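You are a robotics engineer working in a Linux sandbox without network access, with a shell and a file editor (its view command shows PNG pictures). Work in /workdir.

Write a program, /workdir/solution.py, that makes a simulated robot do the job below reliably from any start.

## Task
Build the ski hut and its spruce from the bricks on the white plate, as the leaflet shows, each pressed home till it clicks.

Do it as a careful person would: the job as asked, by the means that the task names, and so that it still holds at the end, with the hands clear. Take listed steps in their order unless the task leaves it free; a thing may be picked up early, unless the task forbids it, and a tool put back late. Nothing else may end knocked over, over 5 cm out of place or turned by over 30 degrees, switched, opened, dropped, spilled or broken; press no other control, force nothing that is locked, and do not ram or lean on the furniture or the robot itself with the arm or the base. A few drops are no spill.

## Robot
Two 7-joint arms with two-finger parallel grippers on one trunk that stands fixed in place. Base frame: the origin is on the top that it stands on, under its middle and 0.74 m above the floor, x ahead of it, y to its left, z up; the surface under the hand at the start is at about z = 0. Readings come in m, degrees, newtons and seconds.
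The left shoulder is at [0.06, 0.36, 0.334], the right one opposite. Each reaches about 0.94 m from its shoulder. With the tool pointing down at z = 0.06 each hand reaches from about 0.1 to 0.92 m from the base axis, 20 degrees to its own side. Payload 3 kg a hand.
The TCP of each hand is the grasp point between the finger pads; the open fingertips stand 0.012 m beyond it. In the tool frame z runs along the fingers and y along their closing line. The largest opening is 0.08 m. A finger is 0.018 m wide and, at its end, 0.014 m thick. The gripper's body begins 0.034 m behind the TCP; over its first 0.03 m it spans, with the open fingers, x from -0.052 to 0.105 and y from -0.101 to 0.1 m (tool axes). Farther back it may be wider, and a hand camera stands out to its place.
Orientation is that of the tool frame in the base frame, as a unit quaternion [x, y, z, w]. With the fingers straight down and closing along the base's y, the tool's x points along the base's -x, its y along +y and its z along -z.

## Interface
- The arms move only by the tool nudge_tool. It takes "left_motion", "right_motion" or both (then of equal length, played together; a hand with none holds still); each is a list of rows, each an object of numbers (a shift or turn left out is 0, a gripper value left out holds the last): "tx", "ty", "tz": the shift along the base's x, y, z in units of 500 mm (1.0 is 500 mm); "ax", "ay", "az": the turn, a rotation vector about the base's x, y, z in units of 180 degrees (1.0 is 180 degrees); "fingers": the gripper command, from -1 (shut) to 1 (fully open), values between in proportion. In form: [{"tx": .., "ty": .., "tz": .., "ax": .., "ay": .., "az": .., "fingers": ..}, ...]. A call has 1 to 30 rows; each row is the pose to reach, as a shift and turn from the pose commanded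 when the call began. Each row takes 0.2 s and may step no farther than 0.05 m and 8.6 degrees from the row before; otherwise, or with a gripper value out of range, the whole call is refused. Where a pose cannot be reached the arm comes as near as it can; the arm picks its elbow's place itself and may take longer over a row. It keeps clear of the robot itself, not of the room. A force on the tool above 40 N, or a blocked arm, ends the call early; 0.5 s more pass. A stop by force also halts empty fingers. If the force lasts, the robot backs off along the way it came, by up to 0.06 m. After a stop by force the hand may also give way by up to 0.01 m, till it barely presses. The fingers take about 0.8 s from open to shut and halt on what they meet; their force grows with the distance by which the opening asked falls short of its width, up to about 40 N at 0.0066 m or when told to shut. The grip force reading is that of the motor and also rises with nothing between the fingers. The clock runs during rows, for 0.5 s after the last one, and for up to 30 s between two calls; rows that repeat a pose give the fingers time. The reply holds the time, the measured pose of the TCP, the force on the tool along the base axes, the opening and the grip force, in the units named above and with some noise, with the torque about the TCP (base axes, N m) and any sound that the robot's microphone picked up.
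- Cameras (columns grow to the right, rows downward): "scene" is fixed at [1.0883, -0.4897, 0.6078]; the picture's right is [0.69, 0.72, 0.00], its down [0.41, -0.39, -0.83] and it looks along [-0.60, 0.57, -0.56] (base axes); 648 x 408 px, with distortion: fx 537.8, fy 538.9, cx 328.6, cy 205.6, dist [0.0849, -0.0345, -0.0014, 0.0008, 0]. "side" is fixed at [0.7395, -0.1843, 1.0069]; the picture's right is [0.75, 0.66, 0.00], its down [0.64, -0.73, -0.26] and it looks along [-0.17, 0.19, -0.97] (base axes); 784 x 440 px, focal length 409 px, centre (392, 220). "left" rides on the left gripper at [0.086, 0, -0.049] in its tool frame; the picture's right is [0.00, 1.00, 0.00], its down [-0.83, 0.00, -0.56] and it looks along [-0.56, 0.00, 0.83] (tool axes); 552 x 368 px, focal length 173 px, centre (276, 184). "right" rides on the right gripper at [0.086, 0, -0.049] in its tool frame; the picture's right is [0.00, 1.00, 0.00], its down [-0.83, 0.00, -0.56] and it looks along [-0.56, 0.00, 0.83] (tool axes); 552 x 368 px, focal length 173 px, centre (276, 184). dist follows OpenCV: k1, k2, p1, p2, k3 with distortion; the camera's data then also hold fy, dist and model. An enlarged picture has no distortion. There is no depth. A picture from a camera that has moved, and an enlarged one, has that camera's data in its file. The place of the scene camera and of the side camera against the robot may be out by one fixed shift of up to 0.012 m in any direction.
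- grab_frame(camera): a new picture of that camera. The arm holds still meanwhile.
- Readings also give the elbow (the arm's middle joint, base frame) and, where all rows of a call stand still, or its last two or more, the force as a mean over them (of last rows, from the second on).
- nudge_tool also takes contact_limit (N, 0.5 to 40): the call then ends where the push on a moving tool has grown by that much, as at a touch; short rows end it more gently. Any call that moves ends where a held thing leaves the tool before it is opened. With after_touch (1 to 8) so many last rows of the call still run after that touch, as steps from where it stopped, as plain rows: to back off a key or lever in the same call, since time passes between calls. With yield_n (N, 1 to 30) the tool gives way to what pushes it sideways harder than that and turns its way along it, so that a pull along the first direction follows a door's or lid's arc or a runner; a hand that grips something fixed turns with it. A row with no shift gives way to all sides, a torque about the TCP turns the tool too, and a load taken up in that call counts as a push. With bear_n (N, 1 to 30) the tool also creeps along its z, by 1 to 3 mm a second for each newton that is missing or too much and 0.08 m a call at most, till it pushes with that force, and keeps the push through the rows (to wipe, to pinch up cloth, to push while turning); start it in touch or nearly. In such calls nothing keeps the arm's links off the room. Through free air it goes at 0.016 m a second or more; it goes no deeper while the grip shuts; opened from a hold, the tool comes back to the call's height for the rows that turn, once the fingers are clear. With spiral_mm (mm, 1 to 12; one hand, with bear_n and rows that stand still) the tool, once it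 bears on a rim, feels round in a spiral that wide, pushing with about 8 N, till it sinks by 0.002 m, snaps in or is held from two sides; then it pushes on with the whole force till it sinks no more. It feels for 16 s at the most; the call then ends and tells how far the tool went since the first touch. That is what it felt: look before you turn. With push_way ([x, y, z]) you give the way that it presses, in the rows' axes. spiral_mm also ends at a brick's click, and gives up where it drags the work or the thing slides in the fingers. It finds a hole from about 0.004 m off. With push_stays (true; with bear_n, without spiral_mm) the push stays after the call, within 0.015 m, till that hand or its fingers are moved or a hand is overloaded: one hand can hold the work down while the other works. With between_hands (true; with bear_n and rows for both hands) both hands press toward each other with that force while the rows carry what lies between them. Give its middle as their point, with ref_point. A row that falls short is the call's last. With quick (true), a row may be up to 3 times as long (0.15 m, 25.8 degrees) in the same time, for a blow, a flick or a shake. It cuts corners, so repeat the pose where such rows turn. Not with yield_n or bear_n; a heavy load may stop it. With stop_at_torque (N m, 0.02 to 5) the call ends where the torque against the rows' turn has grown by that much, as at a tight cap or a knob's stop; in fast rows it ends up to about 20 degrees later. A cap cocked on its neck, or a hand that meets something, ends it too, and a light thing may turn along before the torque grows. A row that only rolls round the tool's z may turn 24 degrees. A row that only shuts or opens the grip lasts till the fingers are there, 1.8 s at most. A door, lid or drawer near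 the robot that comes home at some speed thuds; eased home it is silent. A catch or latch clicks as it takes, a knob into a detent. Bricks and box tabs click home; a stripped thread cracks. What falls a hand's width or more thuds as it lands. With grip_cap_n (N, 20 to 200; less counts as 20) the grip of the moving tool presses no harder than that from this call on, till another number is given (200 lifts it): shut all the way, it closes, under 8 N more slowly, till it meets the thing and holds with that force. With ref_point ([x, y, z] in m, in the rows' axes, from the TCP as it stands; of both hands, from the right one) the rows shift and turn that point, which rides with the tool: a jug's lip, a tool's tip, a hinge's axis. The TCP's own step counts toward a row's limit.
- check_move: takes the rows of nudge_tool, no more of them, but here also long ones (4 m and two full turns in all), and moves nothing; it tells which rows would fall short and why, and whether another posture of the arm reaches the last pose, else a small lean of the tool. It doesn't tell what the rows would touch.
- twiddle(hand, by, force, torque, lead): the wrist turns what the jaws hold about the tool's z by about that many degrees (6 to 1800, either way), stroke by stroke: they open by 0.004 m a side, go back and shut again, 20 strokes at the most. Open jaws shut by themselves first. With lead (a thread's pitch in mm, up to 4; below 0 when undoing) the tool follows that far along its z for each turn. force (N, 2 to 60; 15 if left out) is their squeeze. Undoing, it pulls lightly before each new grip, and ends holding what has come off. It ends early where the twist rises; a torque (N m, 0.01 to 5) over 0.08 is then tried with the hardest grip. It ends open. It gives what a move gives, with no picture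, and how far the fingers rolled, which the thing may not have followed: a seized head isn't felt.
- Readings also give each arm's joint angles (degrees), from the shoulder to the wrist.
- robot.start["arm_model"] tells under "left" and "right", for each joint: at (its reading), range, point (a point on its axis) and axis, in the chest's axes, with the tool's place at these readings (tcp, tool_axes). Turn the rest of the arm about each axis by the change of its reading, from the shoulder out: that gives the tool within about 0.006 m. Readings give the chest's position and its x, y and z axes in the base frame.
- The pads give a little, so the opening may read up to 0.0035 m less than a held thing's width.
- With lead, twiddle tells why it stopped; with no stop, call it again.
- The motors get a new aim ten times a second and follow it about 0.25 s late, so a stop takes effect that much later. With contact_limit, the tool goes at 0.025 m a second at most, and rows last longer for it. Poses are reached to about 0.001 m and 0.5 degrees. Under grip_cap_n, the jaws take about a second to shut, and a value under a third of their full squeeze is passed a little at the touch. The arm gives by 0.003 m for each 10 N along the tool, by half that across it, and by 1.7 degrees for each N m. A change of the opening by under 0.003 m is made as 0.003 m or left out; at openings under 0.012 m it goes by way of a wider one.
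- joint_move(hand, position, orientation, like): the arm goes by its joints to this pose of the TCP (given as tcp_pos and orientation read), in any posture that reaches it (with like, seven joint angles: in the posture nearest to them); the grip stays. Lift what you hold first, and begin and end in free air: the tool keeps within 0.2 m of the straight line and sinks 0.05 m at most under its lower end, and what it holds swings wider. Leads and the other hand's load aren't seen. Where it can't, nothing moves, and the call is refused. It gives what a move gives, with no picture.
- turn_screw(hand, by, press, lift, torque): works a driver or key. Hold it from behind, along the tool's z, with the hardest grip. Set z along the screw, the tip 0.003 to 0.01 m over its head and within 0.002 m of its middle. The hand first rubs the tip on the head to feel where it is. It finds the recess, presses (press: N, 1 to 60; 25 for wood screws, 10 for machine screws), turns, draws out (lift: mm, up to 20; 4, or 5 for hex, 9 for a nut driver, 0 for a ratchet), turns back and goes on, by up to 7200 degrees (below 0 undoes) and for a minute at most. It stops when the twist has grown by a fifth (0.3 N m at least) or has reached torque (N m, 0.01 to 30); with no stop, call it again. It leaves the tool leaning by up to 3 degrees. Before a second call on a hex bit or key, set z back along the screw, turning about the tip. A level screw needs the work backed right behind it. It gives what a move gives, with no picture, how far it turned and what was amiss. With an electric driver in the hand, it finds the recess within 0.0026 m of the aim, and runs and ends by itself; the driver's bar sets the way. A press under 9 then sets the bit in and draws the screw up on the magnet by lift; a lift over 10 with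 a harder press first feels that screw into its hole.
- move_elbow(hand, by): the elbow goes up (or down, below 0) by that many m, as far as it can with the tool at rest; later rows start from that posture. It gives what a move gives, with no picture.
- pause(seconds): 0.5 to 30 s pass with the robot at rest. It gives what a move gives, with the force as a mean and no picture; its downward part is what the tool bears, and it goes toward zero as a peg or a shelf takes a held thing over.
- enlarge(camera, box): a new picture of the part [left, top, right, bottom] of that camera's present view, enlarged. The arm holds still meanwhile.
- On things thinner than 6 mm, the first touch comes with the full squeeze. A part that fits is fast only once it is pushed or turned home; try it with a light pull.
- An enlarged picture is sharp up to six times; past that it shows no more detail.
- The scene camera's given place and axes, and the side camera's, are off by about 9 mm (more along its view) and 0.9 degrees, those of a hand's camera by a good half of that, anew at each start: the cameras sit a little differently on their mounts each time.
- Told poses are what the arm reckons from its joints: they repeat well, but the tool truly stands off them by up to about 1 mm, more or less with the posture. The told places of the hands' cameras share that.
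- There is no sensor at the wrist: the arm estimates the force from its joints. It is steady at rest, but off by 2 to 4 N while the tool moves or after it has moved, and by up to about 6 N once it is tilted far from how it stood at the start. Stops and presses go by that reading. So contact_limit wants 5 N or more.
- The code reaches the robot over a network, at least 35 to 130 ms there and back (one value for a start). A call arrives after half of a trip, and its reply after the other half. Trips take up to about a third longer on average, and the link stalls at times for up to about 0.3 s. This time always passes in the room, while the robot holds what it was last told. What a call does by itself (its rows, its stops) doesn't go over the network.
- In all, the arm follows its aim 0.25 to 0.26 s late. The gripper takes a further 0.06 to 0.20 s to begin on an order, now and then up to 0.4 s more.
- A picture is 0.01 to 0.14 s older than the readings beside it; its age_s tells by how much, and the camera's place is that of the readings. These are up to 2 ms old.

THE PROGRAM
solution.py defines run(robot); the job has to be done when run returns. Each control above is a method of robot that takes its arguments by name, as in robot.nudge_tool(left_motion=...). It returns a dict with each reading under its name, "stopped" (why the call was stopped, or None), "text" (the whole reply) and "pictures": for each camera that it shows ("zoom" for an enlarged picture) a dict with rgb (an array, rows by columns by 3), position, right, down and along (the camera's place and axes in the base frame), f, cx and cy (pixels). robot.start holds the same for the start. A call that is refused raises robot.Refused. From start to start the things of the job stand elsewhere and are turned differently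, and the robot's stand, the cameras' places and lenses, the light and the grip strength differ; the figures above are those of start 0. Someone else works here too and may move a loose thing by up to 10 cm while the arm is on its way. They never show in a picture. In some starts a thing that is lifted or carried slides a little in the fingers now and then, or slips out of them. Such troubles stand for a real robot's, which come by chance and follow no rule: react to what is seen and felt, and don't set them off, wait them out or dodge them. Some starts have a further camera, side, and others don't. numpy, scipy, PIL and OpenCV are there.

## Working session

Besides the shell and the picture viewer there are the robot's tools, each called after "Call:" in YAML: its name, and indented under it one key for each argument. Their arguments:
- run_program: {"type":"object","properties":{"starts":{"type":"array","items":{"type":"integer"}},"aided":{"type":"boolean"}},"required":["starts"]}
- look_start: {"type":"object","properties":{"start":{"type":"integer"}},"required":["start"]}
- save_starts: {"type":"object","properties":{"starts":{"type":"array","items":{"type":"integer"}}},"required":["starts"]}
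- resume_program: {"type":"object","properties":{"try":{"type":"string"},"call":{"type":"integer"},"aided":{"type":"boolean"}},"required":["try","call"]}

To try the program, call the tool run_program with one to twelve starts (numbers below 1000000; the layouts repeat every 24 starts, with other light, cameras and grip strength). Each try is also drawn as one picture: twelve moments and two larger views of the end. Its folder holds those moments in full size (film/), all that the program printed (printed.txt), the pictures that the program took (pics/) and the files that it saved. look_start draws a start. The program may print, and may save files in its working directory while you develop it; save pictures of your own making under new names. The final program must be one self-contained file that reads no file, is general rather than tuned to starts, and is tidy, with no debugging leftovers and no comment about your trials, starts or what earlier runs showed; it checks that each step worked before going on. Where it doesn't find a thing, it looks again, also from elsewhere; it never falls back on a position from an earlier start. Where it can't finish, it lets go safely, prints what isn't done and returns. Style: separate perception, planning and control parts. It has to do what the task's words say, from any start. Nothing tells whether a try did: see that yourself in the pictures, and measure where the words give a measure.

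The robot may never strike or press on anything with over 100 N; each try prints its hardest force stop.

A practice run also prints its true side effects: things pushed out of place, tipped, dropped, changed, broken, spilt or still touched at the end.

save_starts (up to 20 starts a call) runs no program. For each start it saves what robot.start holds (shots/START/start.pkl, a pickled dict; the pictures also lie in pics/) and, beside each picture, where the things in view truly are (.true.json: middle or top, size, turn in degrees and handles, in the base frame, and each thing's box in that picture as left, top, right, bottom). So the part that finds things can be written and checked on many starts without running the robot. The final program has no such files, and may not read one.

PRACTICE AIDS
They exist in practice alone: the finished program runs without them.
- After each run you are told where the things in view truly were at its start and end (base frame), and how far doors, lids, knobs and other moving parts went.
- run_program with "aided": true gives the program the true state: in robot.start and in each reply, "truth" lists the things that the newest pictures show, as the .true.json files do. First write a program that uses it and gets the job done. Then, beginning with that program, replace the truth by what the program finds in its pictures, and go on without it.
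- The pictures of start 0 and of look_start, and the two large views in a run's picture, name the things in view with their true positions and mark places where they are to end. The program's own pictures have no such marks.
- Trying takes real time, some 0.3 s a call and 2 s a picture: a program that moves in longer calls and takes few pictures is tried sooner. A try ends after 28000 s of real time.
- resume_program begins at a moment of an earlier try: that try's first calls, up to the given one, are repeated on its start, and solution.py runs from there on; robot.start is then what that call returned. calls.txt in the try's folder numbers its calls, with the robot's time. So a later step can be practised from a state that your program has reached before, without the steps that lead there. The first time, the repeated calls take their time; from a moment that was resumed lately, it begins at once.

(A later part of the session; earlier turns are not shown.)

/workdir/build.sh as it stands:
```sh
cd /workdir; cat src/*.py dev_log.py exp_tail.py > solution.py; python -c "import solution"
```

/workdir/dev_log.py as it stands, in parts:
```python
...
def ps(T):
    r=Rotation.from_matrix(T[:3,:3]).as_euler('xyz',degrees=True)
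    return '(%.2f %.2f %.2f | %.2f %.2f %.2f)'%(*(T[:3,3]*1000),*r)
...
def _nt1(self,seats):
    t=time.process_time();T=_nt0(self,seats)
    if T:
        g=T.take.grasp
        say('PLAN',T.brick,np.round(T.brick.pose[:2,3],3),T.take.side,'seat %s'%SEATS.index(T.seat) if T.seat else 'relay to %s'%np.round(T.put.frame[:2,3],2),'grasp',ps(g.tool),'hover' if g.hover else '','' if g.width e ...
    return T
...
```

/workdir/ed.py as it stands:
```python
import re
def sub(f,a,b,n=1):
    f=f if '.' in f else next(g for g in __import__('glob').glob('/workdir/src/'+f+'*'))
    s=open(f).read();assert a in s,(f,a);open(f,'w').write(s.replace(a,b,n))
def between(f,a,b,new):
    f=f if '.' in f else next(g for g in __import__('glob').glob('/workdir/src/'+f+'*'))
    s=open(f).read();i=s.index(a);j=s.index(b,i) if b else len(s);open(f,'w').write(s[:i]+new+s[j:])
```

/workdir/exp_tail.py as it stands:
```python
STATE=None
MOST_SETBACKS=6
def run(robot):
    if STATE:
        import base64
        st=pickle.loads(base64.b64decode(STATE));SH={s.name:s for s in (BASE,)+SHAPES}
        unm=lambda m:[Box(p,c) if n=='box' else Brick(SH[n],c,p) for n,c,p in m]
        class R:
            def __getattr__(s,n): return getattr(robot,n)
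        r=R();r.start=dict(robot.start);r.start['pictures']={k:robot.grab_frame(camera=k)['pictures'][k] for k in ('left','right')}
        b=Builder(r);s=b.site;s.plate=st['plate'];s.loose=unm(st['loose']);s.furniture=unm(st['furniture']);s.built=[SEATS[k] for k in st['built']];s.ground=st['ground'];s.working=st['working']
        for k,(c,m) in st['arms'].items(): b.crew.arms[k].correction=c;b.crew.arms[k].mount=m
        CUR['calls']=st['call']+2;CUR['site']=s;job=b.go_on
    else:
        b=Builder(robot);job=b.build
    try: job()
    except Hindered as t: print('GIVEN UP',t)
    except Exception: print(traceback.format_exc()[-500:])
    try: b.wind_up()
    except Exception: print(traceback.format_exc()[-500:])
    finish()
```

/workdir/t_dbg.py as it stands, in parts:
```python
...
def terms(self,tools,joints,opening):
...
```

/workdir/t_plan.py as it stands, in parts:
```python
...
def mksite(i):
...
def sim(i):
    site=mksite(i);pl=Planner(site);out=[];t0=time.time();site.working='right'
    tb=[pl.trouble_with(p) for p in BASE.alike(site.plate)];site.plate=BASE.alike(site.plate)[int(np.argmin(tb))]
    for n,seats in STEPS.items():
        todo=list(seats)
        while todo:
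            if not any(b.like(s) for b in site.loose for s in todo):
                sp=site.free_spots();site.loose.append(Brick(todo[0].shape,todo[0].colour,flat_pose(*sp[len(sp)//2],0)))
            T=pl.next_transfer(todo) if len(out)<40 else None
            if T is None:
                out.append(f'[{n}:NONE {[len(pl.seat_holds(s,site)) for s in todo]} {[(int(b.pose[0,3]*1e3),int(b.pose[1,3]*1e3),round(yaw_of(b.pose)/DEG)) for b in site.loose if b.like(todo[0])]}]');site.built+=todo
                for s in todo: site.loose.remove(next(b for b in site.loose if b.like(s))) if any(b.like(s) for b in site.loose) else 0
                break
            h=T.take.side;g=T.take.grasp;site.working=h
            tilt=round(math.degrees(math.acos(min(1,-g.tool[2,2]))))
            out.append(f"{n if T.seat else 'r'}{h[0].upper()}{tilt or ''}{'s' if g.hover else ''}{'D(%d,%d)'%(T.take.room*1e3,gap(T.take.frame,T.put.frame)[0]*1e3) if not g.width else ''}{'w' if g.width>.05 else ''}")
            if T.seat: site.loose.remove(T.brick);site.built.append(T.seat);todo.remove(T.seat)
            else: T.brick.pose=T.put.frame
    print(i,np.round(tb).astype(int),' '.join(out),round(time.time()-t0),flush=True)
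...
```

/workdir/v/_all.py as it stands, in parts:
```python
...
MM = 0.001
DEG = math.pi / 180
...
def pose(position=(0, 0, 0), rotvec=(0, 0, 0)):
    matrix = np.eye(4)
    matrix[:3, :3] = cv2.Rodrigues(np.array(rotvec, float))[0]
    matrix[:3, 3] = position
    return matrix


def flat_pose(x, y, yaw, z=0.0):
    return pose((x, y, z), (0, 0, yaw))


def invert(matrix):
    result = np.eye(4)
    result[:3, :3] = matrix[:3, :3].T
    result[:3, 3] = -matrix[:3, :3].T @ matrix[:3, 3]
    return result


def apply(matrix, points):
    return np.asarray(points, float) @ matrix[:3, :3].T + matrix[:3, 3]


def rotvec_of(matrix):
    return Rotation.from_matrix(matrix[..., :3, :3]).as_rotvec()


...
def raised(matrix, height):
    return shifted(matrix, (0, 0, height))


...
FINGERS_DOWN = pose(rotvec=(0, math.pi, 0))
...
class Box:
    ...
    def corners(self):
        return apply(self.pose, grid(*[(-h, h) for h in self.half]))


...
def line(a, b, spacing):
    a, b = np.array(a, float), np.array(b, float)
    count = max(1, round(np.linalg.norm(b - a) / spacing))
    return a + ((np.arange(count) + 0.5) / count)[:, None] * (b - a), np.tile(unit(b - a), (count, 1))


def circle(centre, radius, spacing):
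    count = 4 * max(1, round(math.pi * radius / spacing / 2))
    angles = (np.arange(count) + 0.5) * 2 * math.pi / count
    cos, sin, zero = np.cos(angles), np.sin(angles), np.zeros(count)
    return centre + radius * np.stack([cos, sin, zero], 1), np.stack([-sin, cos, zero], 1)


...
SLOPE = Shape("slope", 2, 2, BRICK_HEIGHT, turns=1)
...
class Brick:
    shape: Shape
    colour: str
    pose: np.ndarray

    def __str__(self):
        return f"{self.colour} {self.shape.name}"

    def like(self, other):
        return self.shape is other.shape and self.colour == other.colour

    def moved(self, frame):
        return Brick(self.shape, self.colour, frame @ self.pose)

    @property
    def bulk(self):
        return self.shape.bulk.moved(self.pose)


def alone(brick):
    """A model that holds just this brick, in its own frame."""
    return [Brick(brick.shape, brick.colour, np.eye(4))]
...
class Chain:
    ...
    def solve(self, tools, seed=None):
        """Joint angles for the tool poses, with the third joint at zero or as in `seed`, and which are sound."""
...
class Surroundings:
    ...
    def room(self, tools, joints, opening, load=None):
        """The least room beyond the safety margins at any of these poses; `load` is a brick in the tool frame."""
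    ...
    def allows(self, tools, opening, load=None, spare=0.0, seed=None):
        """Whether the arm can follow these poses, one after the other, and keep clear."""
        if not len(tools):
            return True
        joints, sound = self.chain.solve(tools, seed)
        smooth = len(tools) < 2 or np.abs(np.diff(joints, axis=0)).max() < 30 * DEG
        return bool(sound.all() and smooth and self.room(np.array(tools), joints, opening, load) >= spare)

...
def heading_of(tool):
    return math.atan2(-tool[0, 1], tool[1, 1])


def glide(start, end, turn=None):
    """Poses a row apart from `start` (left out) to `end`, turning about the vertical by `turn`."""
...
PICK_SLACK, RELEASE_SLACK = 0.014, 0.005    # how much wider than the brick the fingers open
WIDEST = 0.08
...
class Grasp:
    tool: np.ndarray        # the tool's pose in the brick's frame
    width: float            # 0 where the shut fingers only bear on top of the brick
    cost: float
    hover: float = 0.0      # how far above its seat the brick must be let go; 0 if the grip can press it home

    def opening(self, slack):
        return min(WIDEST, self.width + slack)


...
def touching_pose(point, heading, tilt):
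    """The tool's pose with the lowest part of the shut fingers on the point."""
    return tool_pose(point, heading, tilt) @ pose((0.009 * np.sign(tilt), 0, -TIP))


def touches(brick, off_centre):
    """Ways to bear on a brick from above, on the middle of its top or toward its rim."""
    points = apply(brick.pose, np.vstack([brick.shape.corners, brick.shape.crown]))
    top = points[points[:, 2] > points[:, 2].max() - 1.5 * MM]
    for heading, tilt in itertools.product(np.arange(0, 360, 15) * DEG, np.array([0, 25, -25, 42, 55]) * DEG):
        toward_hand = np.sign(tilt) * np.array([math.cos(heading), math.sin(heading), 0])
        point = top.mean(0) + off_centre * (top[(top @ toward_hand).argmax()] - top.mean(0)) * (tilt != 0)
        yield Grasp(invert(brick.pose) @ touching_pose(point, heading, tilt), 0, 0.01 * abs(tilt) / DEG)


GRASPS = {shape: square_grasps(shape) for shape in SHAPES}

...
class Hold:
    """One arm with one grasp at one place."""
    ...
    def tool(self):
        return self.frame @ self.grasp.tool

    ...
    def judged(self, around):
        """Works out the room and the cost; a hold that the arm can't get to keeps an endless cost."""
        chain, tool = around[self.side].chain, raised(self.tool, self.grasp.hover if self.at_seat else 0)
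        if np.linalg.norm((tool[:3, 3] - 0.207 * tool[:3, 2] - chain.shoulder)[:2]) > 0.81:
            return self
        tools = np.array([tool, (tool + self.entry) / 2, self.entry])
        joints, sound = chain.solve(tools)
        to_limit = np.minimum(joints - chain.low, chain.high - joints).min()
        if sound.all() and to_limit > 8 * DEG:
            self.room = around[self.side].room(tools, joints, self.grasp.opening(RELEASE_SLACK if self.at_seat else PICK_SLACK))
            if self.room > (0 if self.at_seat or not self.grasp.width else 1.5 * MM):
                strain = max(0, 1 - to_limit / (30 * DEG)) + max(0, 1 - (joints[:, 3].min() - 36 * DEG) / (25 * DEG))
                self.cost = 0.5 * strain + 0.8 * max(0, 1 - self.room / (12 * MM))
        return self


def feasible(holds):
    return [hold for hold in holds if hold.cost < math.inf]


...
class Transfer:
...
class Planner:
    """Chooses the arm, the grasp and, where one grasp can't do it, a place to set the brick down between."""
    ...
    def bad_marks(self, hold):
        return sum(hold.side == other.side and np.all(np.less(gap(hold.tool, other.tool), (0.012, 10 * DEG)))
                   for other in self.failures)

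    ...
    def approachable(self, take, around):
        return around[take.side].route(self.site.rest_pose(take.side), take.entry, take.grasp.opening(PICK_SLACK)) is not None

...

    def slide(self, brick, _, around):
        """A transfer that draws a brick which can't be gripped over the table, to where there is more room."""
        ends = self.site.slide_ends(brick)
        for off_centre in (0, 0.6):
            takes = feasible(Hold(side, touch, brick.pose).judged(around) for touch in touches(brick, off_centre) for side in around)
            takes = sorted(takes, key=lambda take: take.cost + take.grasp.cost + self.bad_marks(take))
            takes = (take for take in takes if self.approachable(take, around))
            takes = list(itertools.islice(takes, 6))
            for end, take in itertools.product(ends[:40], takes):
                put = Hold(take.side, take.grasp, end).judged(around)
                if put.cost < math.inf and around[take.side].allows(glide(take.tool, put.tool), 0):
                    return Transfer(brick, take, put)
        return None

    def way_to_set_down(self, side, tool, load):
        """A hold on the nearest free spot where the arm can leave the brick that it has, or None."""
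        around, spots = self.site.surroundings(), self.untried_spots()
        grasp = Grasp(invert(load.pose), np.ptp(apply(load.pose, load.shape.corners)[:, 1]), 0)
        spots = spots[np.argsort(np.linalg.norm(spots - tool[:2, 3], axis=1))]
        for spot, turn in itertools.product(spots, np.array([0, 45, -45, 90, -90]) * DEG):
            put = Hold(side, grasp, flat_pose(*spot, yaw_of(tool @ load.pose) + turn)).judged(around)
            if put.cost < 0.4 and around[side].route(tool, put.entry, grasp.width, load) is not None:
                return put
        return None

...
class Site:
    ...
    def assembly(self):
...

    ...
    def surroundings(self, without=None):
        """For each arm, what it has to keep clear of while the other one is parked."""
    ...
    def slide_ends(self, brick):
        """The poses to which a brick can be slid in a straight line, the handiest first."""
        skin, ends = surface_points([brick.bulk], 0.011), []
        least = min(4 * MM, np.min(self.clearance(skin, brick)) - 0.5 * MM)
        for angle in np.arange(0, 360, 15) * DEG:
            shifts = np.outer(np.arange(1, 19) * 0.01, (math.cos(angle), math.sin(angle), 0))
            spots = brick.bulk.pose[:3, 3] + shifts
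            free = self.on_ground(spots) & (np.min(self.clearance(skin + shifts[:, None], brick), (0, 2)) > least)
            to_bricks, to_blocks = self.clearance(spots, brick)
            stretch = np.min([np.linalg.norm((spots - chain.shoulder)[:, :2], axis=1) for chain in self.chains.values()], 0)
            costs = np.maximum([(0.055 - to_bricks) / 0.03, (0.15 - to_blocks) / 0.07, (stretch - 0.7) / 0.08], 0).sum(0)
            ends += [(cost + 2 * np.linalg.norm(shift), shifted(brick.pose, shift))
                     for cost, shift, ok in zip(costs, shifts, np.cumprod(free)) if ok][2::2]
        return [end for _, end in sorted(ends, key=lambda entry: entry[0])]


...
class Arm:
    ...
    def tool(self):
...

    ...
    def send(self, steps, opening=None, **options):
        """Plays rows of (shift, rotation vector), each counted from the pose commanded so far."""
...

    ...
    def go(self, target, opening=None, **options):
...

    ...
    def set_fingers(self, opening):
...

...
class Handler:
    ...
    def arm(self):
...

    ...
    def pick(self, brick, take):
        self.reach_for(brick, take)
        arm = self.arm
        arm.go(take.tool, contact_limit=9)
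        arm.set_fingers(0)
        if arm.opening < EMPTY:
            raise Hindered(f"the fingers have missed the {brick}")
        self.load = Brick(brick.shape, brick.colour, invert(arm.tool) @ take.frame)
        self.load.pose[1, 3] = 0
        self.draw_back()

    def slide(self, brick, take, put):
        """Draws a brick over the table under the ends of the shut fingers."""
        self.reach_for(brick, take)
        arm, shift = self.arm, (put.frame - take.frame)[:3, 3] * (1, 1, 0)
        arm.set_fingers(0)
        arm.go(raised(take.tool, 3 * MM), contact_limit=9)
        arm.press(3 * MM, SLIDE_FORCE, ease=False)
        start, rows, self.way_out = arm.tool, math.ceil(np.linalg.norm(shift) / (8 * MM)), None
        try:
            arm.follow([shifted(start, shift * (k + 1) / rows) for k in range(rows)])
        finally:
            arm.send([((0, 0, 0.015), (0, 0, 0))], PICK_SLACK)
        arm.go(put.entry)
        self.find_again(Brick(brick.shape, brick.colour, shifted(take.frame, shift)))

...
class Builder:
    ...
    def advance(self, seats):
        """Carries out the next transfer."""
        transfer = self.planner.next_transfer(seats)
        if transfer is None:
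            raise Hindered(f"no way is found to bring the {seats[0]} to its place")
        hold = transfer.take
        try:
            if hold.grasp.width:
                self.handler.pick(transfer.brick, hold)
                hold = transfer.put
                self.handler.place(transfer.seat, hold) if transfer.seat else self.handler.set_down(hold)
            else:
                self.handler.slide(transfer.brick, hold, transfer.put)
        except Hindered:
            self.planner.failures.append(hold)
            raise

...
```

```bash
cd /workdir && cat > t_dbg2.py <<'EOF'
from t_dbg import *
def touches2(brick,off_centre,finger):
    points = apply(brick.pose, np.vstack([brick.shape.corners, brick.shape.crown]))
    top = points[points[:, 2] > points[:, 2].max() - 1.5 * MM]
    for heading, tilt in itertools.product(np.arange(0, 360, 10) * DEG, np.array([0, 15,-15,25, -25, 35, 45, 55]) * DEG):
        toward_hand = np.sign(tilt) * np.array([math.cos(heading), math.sin(heading), 0])
        point = top.mean(0) + off_centre * (top[(top @ toward_hand).argmax()] - top.mean(0)) * (tilt != 0)
        yield Grasp(invert(brick.pose) @ touching_pose(point, heading, tilt)@pose((0,finger*0.047,0)), 0, 0.01 * abs(tilt) / DEG)
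for i,xy in ((15,(0.179,0.314)),(12,(0.192,0.303)),(5,(0.213,0.281)),(20,(0.055,-0.236))):
    site=mksite(i);pl=Planner(site);site.working='right'
    b=min(site.loose,key=lambda b:math.dist(b.pose[:2,3],xy))
    print(i,b,ps(b.pose))
    around=site.surroundings(without=b)
    out=[]
    for f in (-1,1):
      for t in touches2(b,0,f):
        for side in around:
            h=Hold(side,t,b.pose);tools=np.array([h.tool,h.entry]);ch=around[side].chain
            q,s=ch.solve(tools)
            if not s.all(): continue
            T=terms(around[side],tools,q,0.08)
            tl=np.minimum(q-ch.low,ch.high-q).min(0)
            out.append((T[0][0],side,f,round(heading_of(h.tool)/DEG),round(rotvec_of(flat_pose(0,0,-heading_of(h.tool))@h.tool@invert(FINGERS_DOWN))[1]/DEG),s.all(),round(tl.min()/DEG),int(tl.argmin())+1,T))
    out.sort(key=lambda o:-o[0])
    for o in out[:8]: print('  ',*o)
EOF
python t_dbg2.py
```

```text
15 green slope (179.00 314.00 0.00 | 0.00 0.00 25.00)
   -2 right -1 10 35 True 50 2 [(-2, 'b13'), (-1, 'axis'), (0, 'ob'), (19, 'b14')]
   -5 right -1 0 45 True 49 2 [(-5, 'b13'), (-2, 'axis'), (7, 'h13'), (12, 'h14')]
   -8 left -1 -30 55 True 10 4 [(-8, 'h13'), (-4, 'axis'), (-4, 'b13'), (9, 'table')]
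   -8 right -1 -30 55 True 55 2 [(-8, 'h13'), (-4, 'axis'), (9, 'table'), (28, 'h7')]
   -9 left -1 -40 55 True 9 4 [(-9, 'axis'), (9, 'h13'), (9, 'table'), (17, 'b13')]
   -9 right -1 -40 55 True 57 2 [(-9, 'axis'), (9, 'h13'), (9, 'table'), (23, 'h7')]
   -11 right -1 -10 45 True 52 2 [(-11, 'axis'), (1, 'h13'), (4, 'h14'), (15, 'b13')]
   -11 right -1 -10 55 True 48 2 [(-11, 'h14'), (-10, 'h13'), (2, 'b13'), (6, 'axis')]
12 red slope (192.00 303.00 0.00 | 0.00 0.00 -121.00)
   0 right -1 0 35 True 52 2 [(0, 'h13'), (2, 'axis'), (5, 'b13'), (16, 'h14')]
   -1 left -1 -50 55 True 11 4 [(-1, 'h13'), (0, 'axis'), (9, 'table'), (24, 'b13')]
   -1 right -1 -50 55 True 57 2 [(-1, 'h13'), (0, 'axis'), (9, 'table'), (32, 'h7')]
   -7 right -1 10 25 True 53 2 [(-7, 'ob'), (6, 'axis'), (10, 'b13'), (15, 'h13')]
   -7 right -1 20 25 True 50 2 [(-7, 'ob'), (-3, 'b13'), (9, 'h13'), (10, 'axis')]
   -9 right -1 -10 35 True 54 2 [(-9, 'axis'), (-8, 'h13'), (9, 'h14'), (18, 'ob')]
   -10 right -1 0 25 True 55 2 [(-10, 'ob'), (-9, 'axis'), (20, 'h6'), (21, 'h13')]
   -10 right -1 70 -25 True 34 6 [(-10, 'axis'), (-7, 'h13'), (15, 'h6'), (18, 'hb')]
5 green slope (213.00 281.00 0.00 | 0.00 0.00 50.00)
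   13 right -1 50 -15 True 47 6 [(13, 'axis'), (14, 'h13'), (29, 'ob'), (34, 'hb')]
   13 right -1 50 -25 True 36 7 [(13, 'axis'), (18, 'h13'), (19, 'table'), (27, 'hb')]
   13 right 1 -130 45 True 35 5 [(13, 'axis'), (14, 'hb'), (20, 'table'), (23, 'h13')]
   12 right -1 0 0 True 43 7 [(12, 'ob'), (17, 'fb'), (18, 'axis'), (40, 'b2')]
   12 right -1 10 25 True 57 2 [(12, 'fb'), (14, 'ob'), (17, 'h13'), (28, 'b13')]
   11 right 1 -130 35 True 44 6 [(11, 'h13'), (13, 'axis'), (22, 'hb'), (30, 'fb')]
   9 right -1 0 25 True 59 2 [(9, 'h13'), (13, 'ob'), (23, 'fb'), (27, 'axis')]
   9 left -1 -70 55 True 12 4 [(9, 'table'), (11, 'axis'), (22, 'hb'), (25, 'h13')]
20 brown 2x4 (55.00 -236.00 0.00 | 0.00 0.00 -26.00)
   9 left 1 50 55 True 40 4 [(9, 'table'), (13, 'h8'), (14, 'h0'), (15, 'b2')]
   7 left 1 40 55 True 41 4 [(7, 'axis'), (9, 'table'), (14, 'h8'), (24, 'hb')]
   5 left 1 -70 -25 True 23 7 [(5, 'h8'), (7, 'axis'), (7, 'fb'), (8, 'hb')]
   4 right -1 100 55 True 11 4 [(4, 'fb'), (5, 'axis'), (9, 'b2'), (9, 'table')]
   2 left 1 -60 -25 True 16 7 [(2, 'axis'), (5, 'h8'), (6, 'h9'), (13, 'fb')]
   1 left -1 130 35 True 44 4 [(1, 'b2'), (2, 'axis'), (6, 'h9'), (8, 'h8')]
   -1 right -1 90 55 True 11 4 [(-1, 'axis'), (8, 'b2'), (9, 'table'), (10, 'fb')]
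   -2 left 1 40 45 True 42 4 [(-2, 'axis'), (8, 'b2'), (11, 'h8'), (12, 'ob')]
```

```bash
cd /workdir && cat > t_map.py <<'EOF'
from t_plan import *
def draw_site(site,extra=(),S=600,area=((-0.2,-0.8),(1.2,0.9))):
    W=int((area[1][0]-area[0][0])*S);H=int((area[1][1]-area[0][1])*S)
    im=np.full((W,H,3),235,np.uint8)
    def px(P): P=np.asarray(P);return np.int32(np.rint(np.stack([(area[1][1]-P[...,1])*S,(area[1][0]-P[...,0])*S],-1)))
    for b in site.fixtures+site.furniture:
        if isinstance(b,Post): cv2.circle(im,tuple(px(b.pose[:3,3]).tolist()),int(b.half[0]*S),(90,90,90),1)
        else: cv2.polylines(im,[cv2.convexHull(px(b.corners()))],True,(90,90,90),1)
    C=dict(red=(220,0,0),green=(0,160,0),brown=(130,70,20),yellow=(230,200,0),white=(255,255,255),grey=(130,130,130))
    for b in site.assembly()+site.loose:
        cv2.fillConvexPoly(im,cv2.convexHull(px(b.bulk.corners())),C[b.colour])
        if b.shape is SLOPE: cv2.line(im,tuple(px(b.pose[:3,3]).tolist()),tuple(px(apply(b.pose,(0.025,0,0))).tolist()),(0,0,0),1)
    cv2.polylines(im,[cv2.convexHull(px(np.array(site.ground)))],True,(0,0,255),1)
    for p in extra: cv2.circle(im,tuple(px(p).tolist()),3,(255,0,255),-1)
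    return im
if __name__=='__main__':
    ims=[draw_site(mksite(int(a)),S=420) for a in sys.argv[1:]]
    Image.fromarray(np.hstack(ims)).save('v/a.png')
EOF
python t_map.py 6 20
```

```text
(no output)
```

View /workdir/v/a.png

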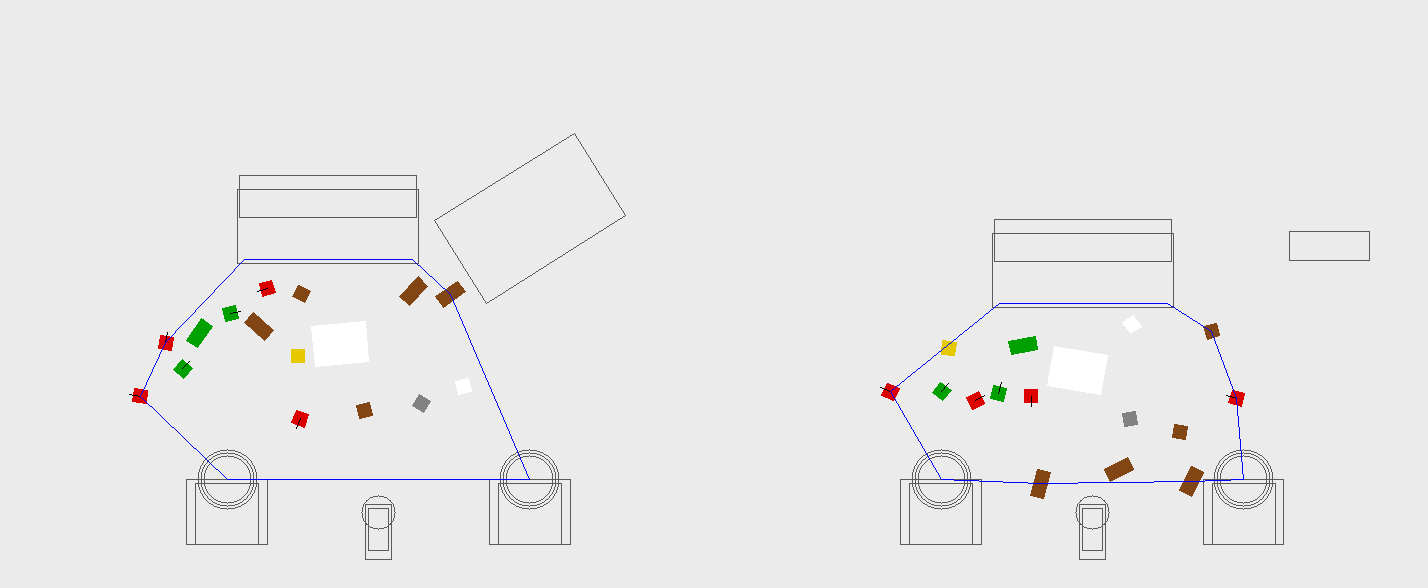

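```bash
cd /workdir && python t_plan.py 6 | cut -c1-600; grep -n "PLAN" runs/020_start6/notes.txt | cut -c1-150
```

```text
6 [25 25] 2R 3R 3Rs 4Rw rL12 4Lw 5R 5L rL24 6Rs rLD(32,89) 6Rs 7L 7L 8L12 9L24w 10L rL42D(125,30) rL42D(125,29) rL42D(125,30) rL42D(131,29) rL42D(149,29) rL42D(137,29) rL42D(122,30) rL55D(114,30) rL42D(114,30) rL42D(122,30) rL55D(114,30) rL42D(114,30) rL42D(122,30) rL55D(114,30) rL42D(114,30) rL42D(122,30) rL55D(114,30) rL42D(114,30) rL42D(122,30) rL55D(114,30) rL42D(114,30) rL42D(122,30) rL55D(114,30) [10:NONE [17] [(265, 533, -43)]] [11:NONE [36] [(270, 30, 0)]] 24
120: 166.7 v69 PLAN brown 2x4 [ 0.501 -0.17 ] left seat 0 grasp (-0.00 0.00 19.60 | 180.00 0.00 180.00)   room 22 3 cpu 0.4
145: 206.4 v77 PLAN brown 2x2 [0.501 0.184] left seat 1 grasp (-0.00 -0.00 19.60 | -180.00 0.00 -90.00)   room 18 3 cpu 0.3
165: 233.1 v84 PLAN yellow 2x2 [0.354 0.193] right seat 2 grasp (0.00 -0.00 22.70 | 180.00 0.00 -0.00) hover  room 24 0 cpu 0.2
202: 282.6 v94 PLAN brown 2x4 [0.424 0.286] right seat 3 grasp (-0.00 0.00 19.60 | 180.00 0.00 180.00)   room 33 3 cpu 0.6
224: 311.4 v102 PLAN brown 2x4 [ 0.509 -0.083] right seat 4 grasp (-0.00 -0.00 19.60 | -180.00 0.00 -90.00)   room 28 6 cpu 0.3
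256: 349.1 v113 PLAN red slope [0.203 0.187] right seat 5 grasp (-6.00 0.00 19.60 | 180.00 0.00 180.00)   room 32 3 cpu 0.3
282: 382.8 v121 PLAN red slope [0.385 0.507] left seat 6 grasp (-6.00 0.00 19.60 | 180.00 0.00 180.00)   room 11 2 cpu 0.2
323: 441.9 v133 PLAN red slope [0.258 0.567] left relay to [0.42 0.24] grasp (-3.07 0.00 22.22 | 180.00 -24.00 180.00)   room 68 16 cpu 0.3
336: 476.0 v138 PLAN red slope [0.42 0.24] left seat 7 grasp (-6.00 -0.00 22.70 | 180.00 0.00 -0.00) hover  room 16 0 cpu 0.2
364: 513.5 v146 PLAN red slope [0.515 0.267] right relay to [0.48 0.21] grasp (-5.60 2.25 13.67 | -179.95 0.82 47.37)  askew room 12 17 cpu 5.4
378: 556.2 v151 PLAN red slope [0.476 0.213] right seat 8 grasp (-6.00 -0.00 22.70 | 180.00 0.00 -0.00) hover  room 16 0 cpu 0.1
409: 605.5 v160 PLAN grey 2x2 [ 0.241 -0.102] left seat 10 grasp (0.00 0.00 19.60 | 180.00 0.00 90.00)   room 80 6 cpu 0.6
431: 644.5 v167 PLAN white flat 2x2 [ 0.281 -0.201] left seat 9 grasp (-0.00 -0.00 13.50 | -180.00 0.00 -90.00)   room 54 2 cpu 0.2
458: 684.2 v175 PLAN brown round [0.224 0.034] left seat 11 grasp (1.30 0.75 21.21 | 180.00 12.00 30.00)   room 38 3 cpu 0.8
482: 728.0 v182 PLAN green 2x4 [0.408 0.428] left seat 12 grasp (-0.00 -2.93 22.22 | 180.00 -24.00 90.00)   room 19 20 cpu 0.5
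509: 774.2 v190 PLAN green slope [0.454 0.355] left seat 14 grasp (-6.00 -0.00 19.60 | 180.00 0.00 -0.00)   room 40 6 cpu 0.3
539: 821.9 v199 PLAN green slope [0.322 0.468] left relay to [0.42 0.24] grasp (-2.84 11.17 19.86 | -175.01 -18.98 -173.40)  askew room 109 9 cpu 3.8
552: 853.4 v204 PLAN green slope [0.431 0.244] left seat 13 grasp (-6.00 0.00 19.60 | 180.00 0.00 180.00)   room 27 2 cpu 0.2
578: 887.7 v212 PLAN green 2x2 [0.327 0.276] right seat 15 grasp (0.00 0.00 19.60 | 180.00 0.00 90.00)   room 14 6 cpu 0.3
```

```bash
cd /workdir && cat > e1.py <<'EOF'
from ed import *
sub('e_','''    width: float            # 0 where the shut fingers only bear on top of the brick
''','''    width: float            # the widest opening where one finger only bears on top of the brick
''')
sub('e_','''    def opening(self, slack):
        return min(WIDEST, self.width + slack)
''','''    @property
    def grips(self):
        return self.width < WIDEST

    def opening(self, slack):
        return min(WIDEST, self.width + slack)
''')
between('e_','def touches(brick, off_centre):','GRASPS = {','''def touch(brick, finger, heading, tilt, off_centre):
    """A way to bear on a brick with one finger of the open hand, on the middle of its top or toward its rim."""
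    points = apply(brick.pose, np.vstack([brick.shape.corners, brick.shape.crown]))
    top = points[points[:, 2] > points[:, 2].max() - 1.5 * MM]
    toward_hand = np.sign(tilt) * np.array([math.cos(heading), math.sin(heading), 0])
    point = top.mean(0) + np.clip(off_centre, 0, 0.6) * (top[(top @ toward_hand).argmax()] - top.mean(0))
    tool = touching_pose(point, heading, tilt) @ pose((0, finger * (WIDEST / 2 + 7 * MM), 0))
    return Grasp(invert(brick.pose) @ tool, WIDEST, 0.01 * abs(tilt) / DEG + abs(off_centre))


''')
sub('e_','''(0 if self.at_seat or not self.grasp.width else 1.5 * MM)''','''(1.5 * MM if self.grasp.grips and not self.at_seat else 0)''')
between('e_','    def slide(self, brick, _, around):','    def way_to_set_down','''    def touches(self, brick, around):
        """Yields ways to bear on a brick that the hand can get to; where room is short, the most promising are varied."""
        ways = list(itertools.product(around, (-1, 1), np.arange(0, 360, 15) * DEG, np.array([0, 25, -25, 42, 55]) * DEG, [0]))
        for spread in (1, 0.6, 0.4, 0.3, 0):
            holds = [Hold(side, touch(brick, *way), brick.pose).judged(around) for side, *way in ways]
            takes = sorted(feasible(holds), key=lambda take: take.cost + take.grasp.cost + self.bad_marks(take))
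            yield from (take for take in takes[:12] if self.approachable(take, around))
            best = [ways[k] for k in np.argsort([-hold.room for hold in holds])[:10]]
            ways = [(*way[:2], *self.random.normal(way[2:], spread * np.array([7 * DEG, 7 * DEG, 0.4]))) for way in best * 20]

    def slide(self, brick, _, around):
        """A transfer that draws a brick which can't be gripped over the table, to where there is more room."""
        takes = list(itertools.islice(self.touches(brick, around), 6))
        for end, take in itertools.product(self.site.slide_ends(brick)[:60], takes):
            put = Hold(take.side, take.grasp, end).judged(around)
            if put.cost < math.inf and around[take.side].allows(glide(take.tool, put.tool), WIDEST, spare=-1 * MM):
                return Transfer(brick, take, put)
        return None

''')
between('f_','''            stretch = np.min(''','''            ends += [''','''            spans = np.array([np.linalg.norm((spots - chain.shoulder)[:, :2], axis=1) for chain in self.chains.values()])
            strain = np.abs(spans - 0.54).min(0) - 0.16
            costs = np.maximum([(0.055 - to_bricks) / 0.03, (0.15 - to_blocks) / 0.07, strain / 0.08], 0).sum(0)
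''')
sub('i_','''        """Draws a brick over the table under the ends of the shut fingers."""''','''        """Draws a brick over the table under the end of one finger."""''')
sub('i_','''        arm.set_fingers(0)
        arm.go(raised(take.tool, 3 * MM), contact_limit=9)''','''        arm.go(raised(take.tool, 3 * MM), contact_limit=9)''')
sub('i_','''arm.send([((0, 0, 0.015), (0, 0, 0))], PICK_SLACK)''','''arm.send([((0, 0, 0.015), (0, 0, 0))])''')
sub('j_','if hold.grasp.width:','if hold.grasp.grips:')
sub('dev_log.py',"'' if g.width else 'SLIDE'","'' if g.grips else 'SLIDE'")
sub('t_plan.py',"if not g.width else ''}{'w' if g.width>.05 else ''}","if not g.grips else ''}{'w' if g.grips and g.width>.05 else ''}")
EOF
python e1.py && (python t_plan.py 15 20 2 & python t_plan.py 12 5 6 10; wait) | cut -c1-400
```

```text
15 [25 25] 2R 3R 3Ls 4L 4Rw 5R 5R 6Rs 6Ls 7L 7R24 8R12 9Lw 10L rR59D(2,130) 10R 11R 15
12 [25 25] 2R 3R 3Rs 4R 4Rw 5R 5R 6Rs rR29D(5,170) 6Rs 7R 7R 8L12 9Lw 10L rLD(44,90) 10L 11L 17
5 [25 25] 2R 3R 3Ls 4L 4L12w 5L 5R 6Rs rLD(16,129) 6Ls 7L 7L35 8L12 9L22w 10R rRD(12,130) 10R 11R 15
20 [25 25] 2R12 3R rL12 3Ls 4R35 rL55D(11,170) 4Lw 5R12 5L35 rR24 6Rs rL25D(14,50) rL12 6Ls 7L 7L24 8L12 9L24w 10R 10R24 11R 19
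6 [25 25] 2R 3R 3Rs 4Rw rL12 4Lw 5R 5L rL24 6Rs rLD(19,90) 6Rs 7L 7L 8L12 9L24w 10L rL42D(143,110) 10L 11L 15
2 [25 25] 2R 3R 3Rs 4L rR25D(12,29) rR25D(30,90) 4Rw 5L 5L 6Ls rL12 6Ls 7L 7R 8R12 9R12w 10R 10R35 11L 17
10 [25 25] 2R 3L rLD(13,49) rLD(17,89) rL24 3Rs 4R 4R12w 5R 5R rLD(16,30) rLD(22,30) rL12 6Ls rRD(22,130) 6Rs 7R 7L 8L12 9Rw 10R 10L 11L 21
```

```bash
cd /workdir && for r in 020_start5 020_start10 016_start5; do echo == $r; grep -n -B6 -A3 "slipped\|left the\|thud" runs/$r/notes.txt | cut -c1-200 | head -40; done; ls runs | tr '\n' ' '
```

```text
== 020_start5
124- 174.8 v52 PLAN yellow 2x2 [ 0.212 -0.093] left seat 2 grasp (-0.00 0.00 22.70 | 180.00 0.00 180.00) hover  room 59 0 cpu 0.2
125- 177.5 v52 elbow
126- 182.1 v52 elbow
127- 182.1 v52 travel left [ 0.212 -0.093  0.083] 163 q [54, 17, 16, 141, -12, 23, -117] want [71, 16, 0, 142, 0, 22, -125]
128- 182.1 v54 identify [ 0.212 -0.093] yellow 2x2 (211.18 -91.66 0.00 | 0.00 0.00 73.53) cpu 0.4
129- 187.2 v55 fingers 0 0.0307 43.7 (210.50 -91.80 22.30 | -179.90 0.13 -16.55)
130: 190.0 v55 !! nudge_tool stopped in row 6 (left hand): the held thing left the tool; the commanded pose is now the measured one []
131: 190.0 v55 HINDERED the left arm was stopped: stopped in row 6 (left hand): the held thing left the tool; the commanded pose is now the measured one
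132- 190.0 v55 travel left [0.454 0.091 0.075] -178 q [37, 14, 9, 146, -5, 20, -134] want [34, 18, 0, 141, 0, 21, -144]
133- 190.8 v55 fingers 0 0.0 31.9 (367.90 25.90 82.40 | 179.75 0.45 -4.82)
134- 192.8 v57 identify [ 0.311 -0.022] yellow 2x2 (313.62 -22.02 0.00 | 0.00 0.00 81.58) cpu 0.4
--
534- 788.1 v183 elbow
535- 790.0 v183 elbow
536- 790.0 v183 travel right [0.224 0.268 0.079] 6 q [56, 42, 16, 98, 18, 49, 50] want [70, 41, 0, 97, 31, 53, 43]
537- 790.0 v185 identify [0.213 0.281] green slope (212.68 281.39 0.00 | 0.00 0.00 49.69) cpu 0.6
538- 795.2 v186 !! nudge_tool stopped in row 1 (right hand): the force on the tool passed its limit at 40 N (the readings are from after the stop); the commanded pose is now the measured one []
539- 795.2 v186 fingers 0 0.0206 43.5 (214.60 271.50 28.50 | 173.92 -23.92 -172.38)
540: 795.9 v186 !! nudge_tool stopped in row 1 (right hand): the held thing left the tool; the commanded pose is now the measured one []
541: 795.9 v186 HINDERED the right arm was stopped: stopped in row 1 (right hand): the held thing left the tool; the commanded pose is now the measured one
542- 796.7 v186 fingers 0 0.0 32.7 (215.30 269.50 39.50 | 174.37 -24.08 -172.34)
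543- 799.1 v186 elbow
544- 802.9 v186 travel right [ 0.62 -0.06  0.38] 25 q [25, 31, 5, 65, -1, 104, 4] want [28, 31, 0, 65, 1, 104, 3]
== 020_start10
350- 475.4 v132 PLAN red slope [0.504 0.189] right relay to [0.54 0.12] grasp (-14.77 3.08 20.50 | 173.93 8.67 70.74)  askew room 13 18 cpu 6.8
351- 485.0 v132 elbow
352- 486.7 v132 elbow
353- 486.7 v132 travel right [0.521 0.184 0.08 ] 82 q [37, 47, 14, 90, 0, 41, -35] want [48, 46, 0, 90, 15, 42, -44]
354- 486.7 v134 identify [0.504 0.189] red slope (503.71 190.95 0.00 | 0.00 0.00 -169.67) cpu 0.5
355- 491.6 v135 fingers 0 0.0254 21.2 (518.90 190.20 22.60 | 173.74 9.12 -98.97)
356: 492.8 v135 !! nudge_tool stopped in row 2 (right hand): the held thing left the tool; the commanded pose is now the measured one []
357: 492.8 v135 HINDERED the right arm was stopped: stopped in row 2 (right hand): the held thing left the tool; the commanded pose is now the measured one
358- 493.6 v135 fingers 0 0.0 16.3 (520.60 185.80 76.90 | 173.95 8.65 -98.84)
359- 495.4 v137 identify [0.486 0.204] None  cpu 0.5
360- 498.6 v137 travel right [ 0.62 -0.06  0.38] 25 q [26, 31, 2, 65, 0, 104, 3] want [28, 31, 0, 65, 1, 104, 3]
== 016_start5
370- 382.0 v101 identify [0.569 0.122] red slope (571.08 126.14 0.00 | 0.00 0.00 -28.66) q 0.87 cpu 0.2
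371- 382.0 v101 STATE 9 call 340
372- 382.0 v101 PLAN red slope [0.571 0.126] left seat 8 grasp (-6.00 0.00 26.70 | 180.00 0.00 180.00) hover  room 13 0 cpu 0.1
373- 388.6 v101 travel left [0.566 0.129 0.087] -29 q [15, 25, 9, 126, -7, 30, 1] want [25, 25, 0, 126, 0, 30, -4]
374- 388.6 v103 locate red slope 1 (571.08 125.59 -0.34 | -0.00 -0.04 -28.67) q 0.94 (0.88 1.00)
375- 392.7 v103 fingers 0 0.0302 43.9 (566.30 128.30 26.20 | -179.78 0.06 151.18)
376: 395.9 v103 !! nudge_tool stopped in row 5 (left hand): the held thing left the tool; the commanded pose is now the measured one []
377: 395.9 v103 HINDERED the left arm was stopped: stopped in row 5 (left hand): the held thing left the tool; the commanded pose is now the measured one
378- 395.9 v103 travel left [0.418 0.059 0.113] 3 q [30, 11, 9, 143, -5, 26, 46] want [40, 11, 0, 144, 0, 26, 43]
379- 397.5 v104 locate white base plate 9 (439.59 76.24 0.14 | 0.02 0.07 3.10) q 0.69 (0.60 0.77)
380- 397.5 v104 sound [0.79 0.36 0.34 0.31 0.08 0.07 0.31 0.06 0.07]
003_start18 004_start18 005_start18 006_start18 007_start18 008_start13 008_start20 009_start15 009_start5 010_start18 011_start18 012_start18 013_start18 014_start18 015_start18 016_start0 016_start1 016_start2 016_start3 016_start4 016_start5 017_start3 018_start3 019_start3 020_start1 020_start10 020_start11 020_start12 020_start14 020_start3 020_start4 020_start5 020_start6 020_start7 020_start8 020_start9 021_start0 
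```

```bash
cd /workdir && sed -i 's/^MOST_SETBACKS=6/MOST_SETBACKS=9/' exp_tail.py && cat build.sh && sh build.sh && python -c "import solution"
```

```text
cd /workdir; cat src/*.py dev_log.py exp_tail.py > solution.py; python -c "import solution"
```

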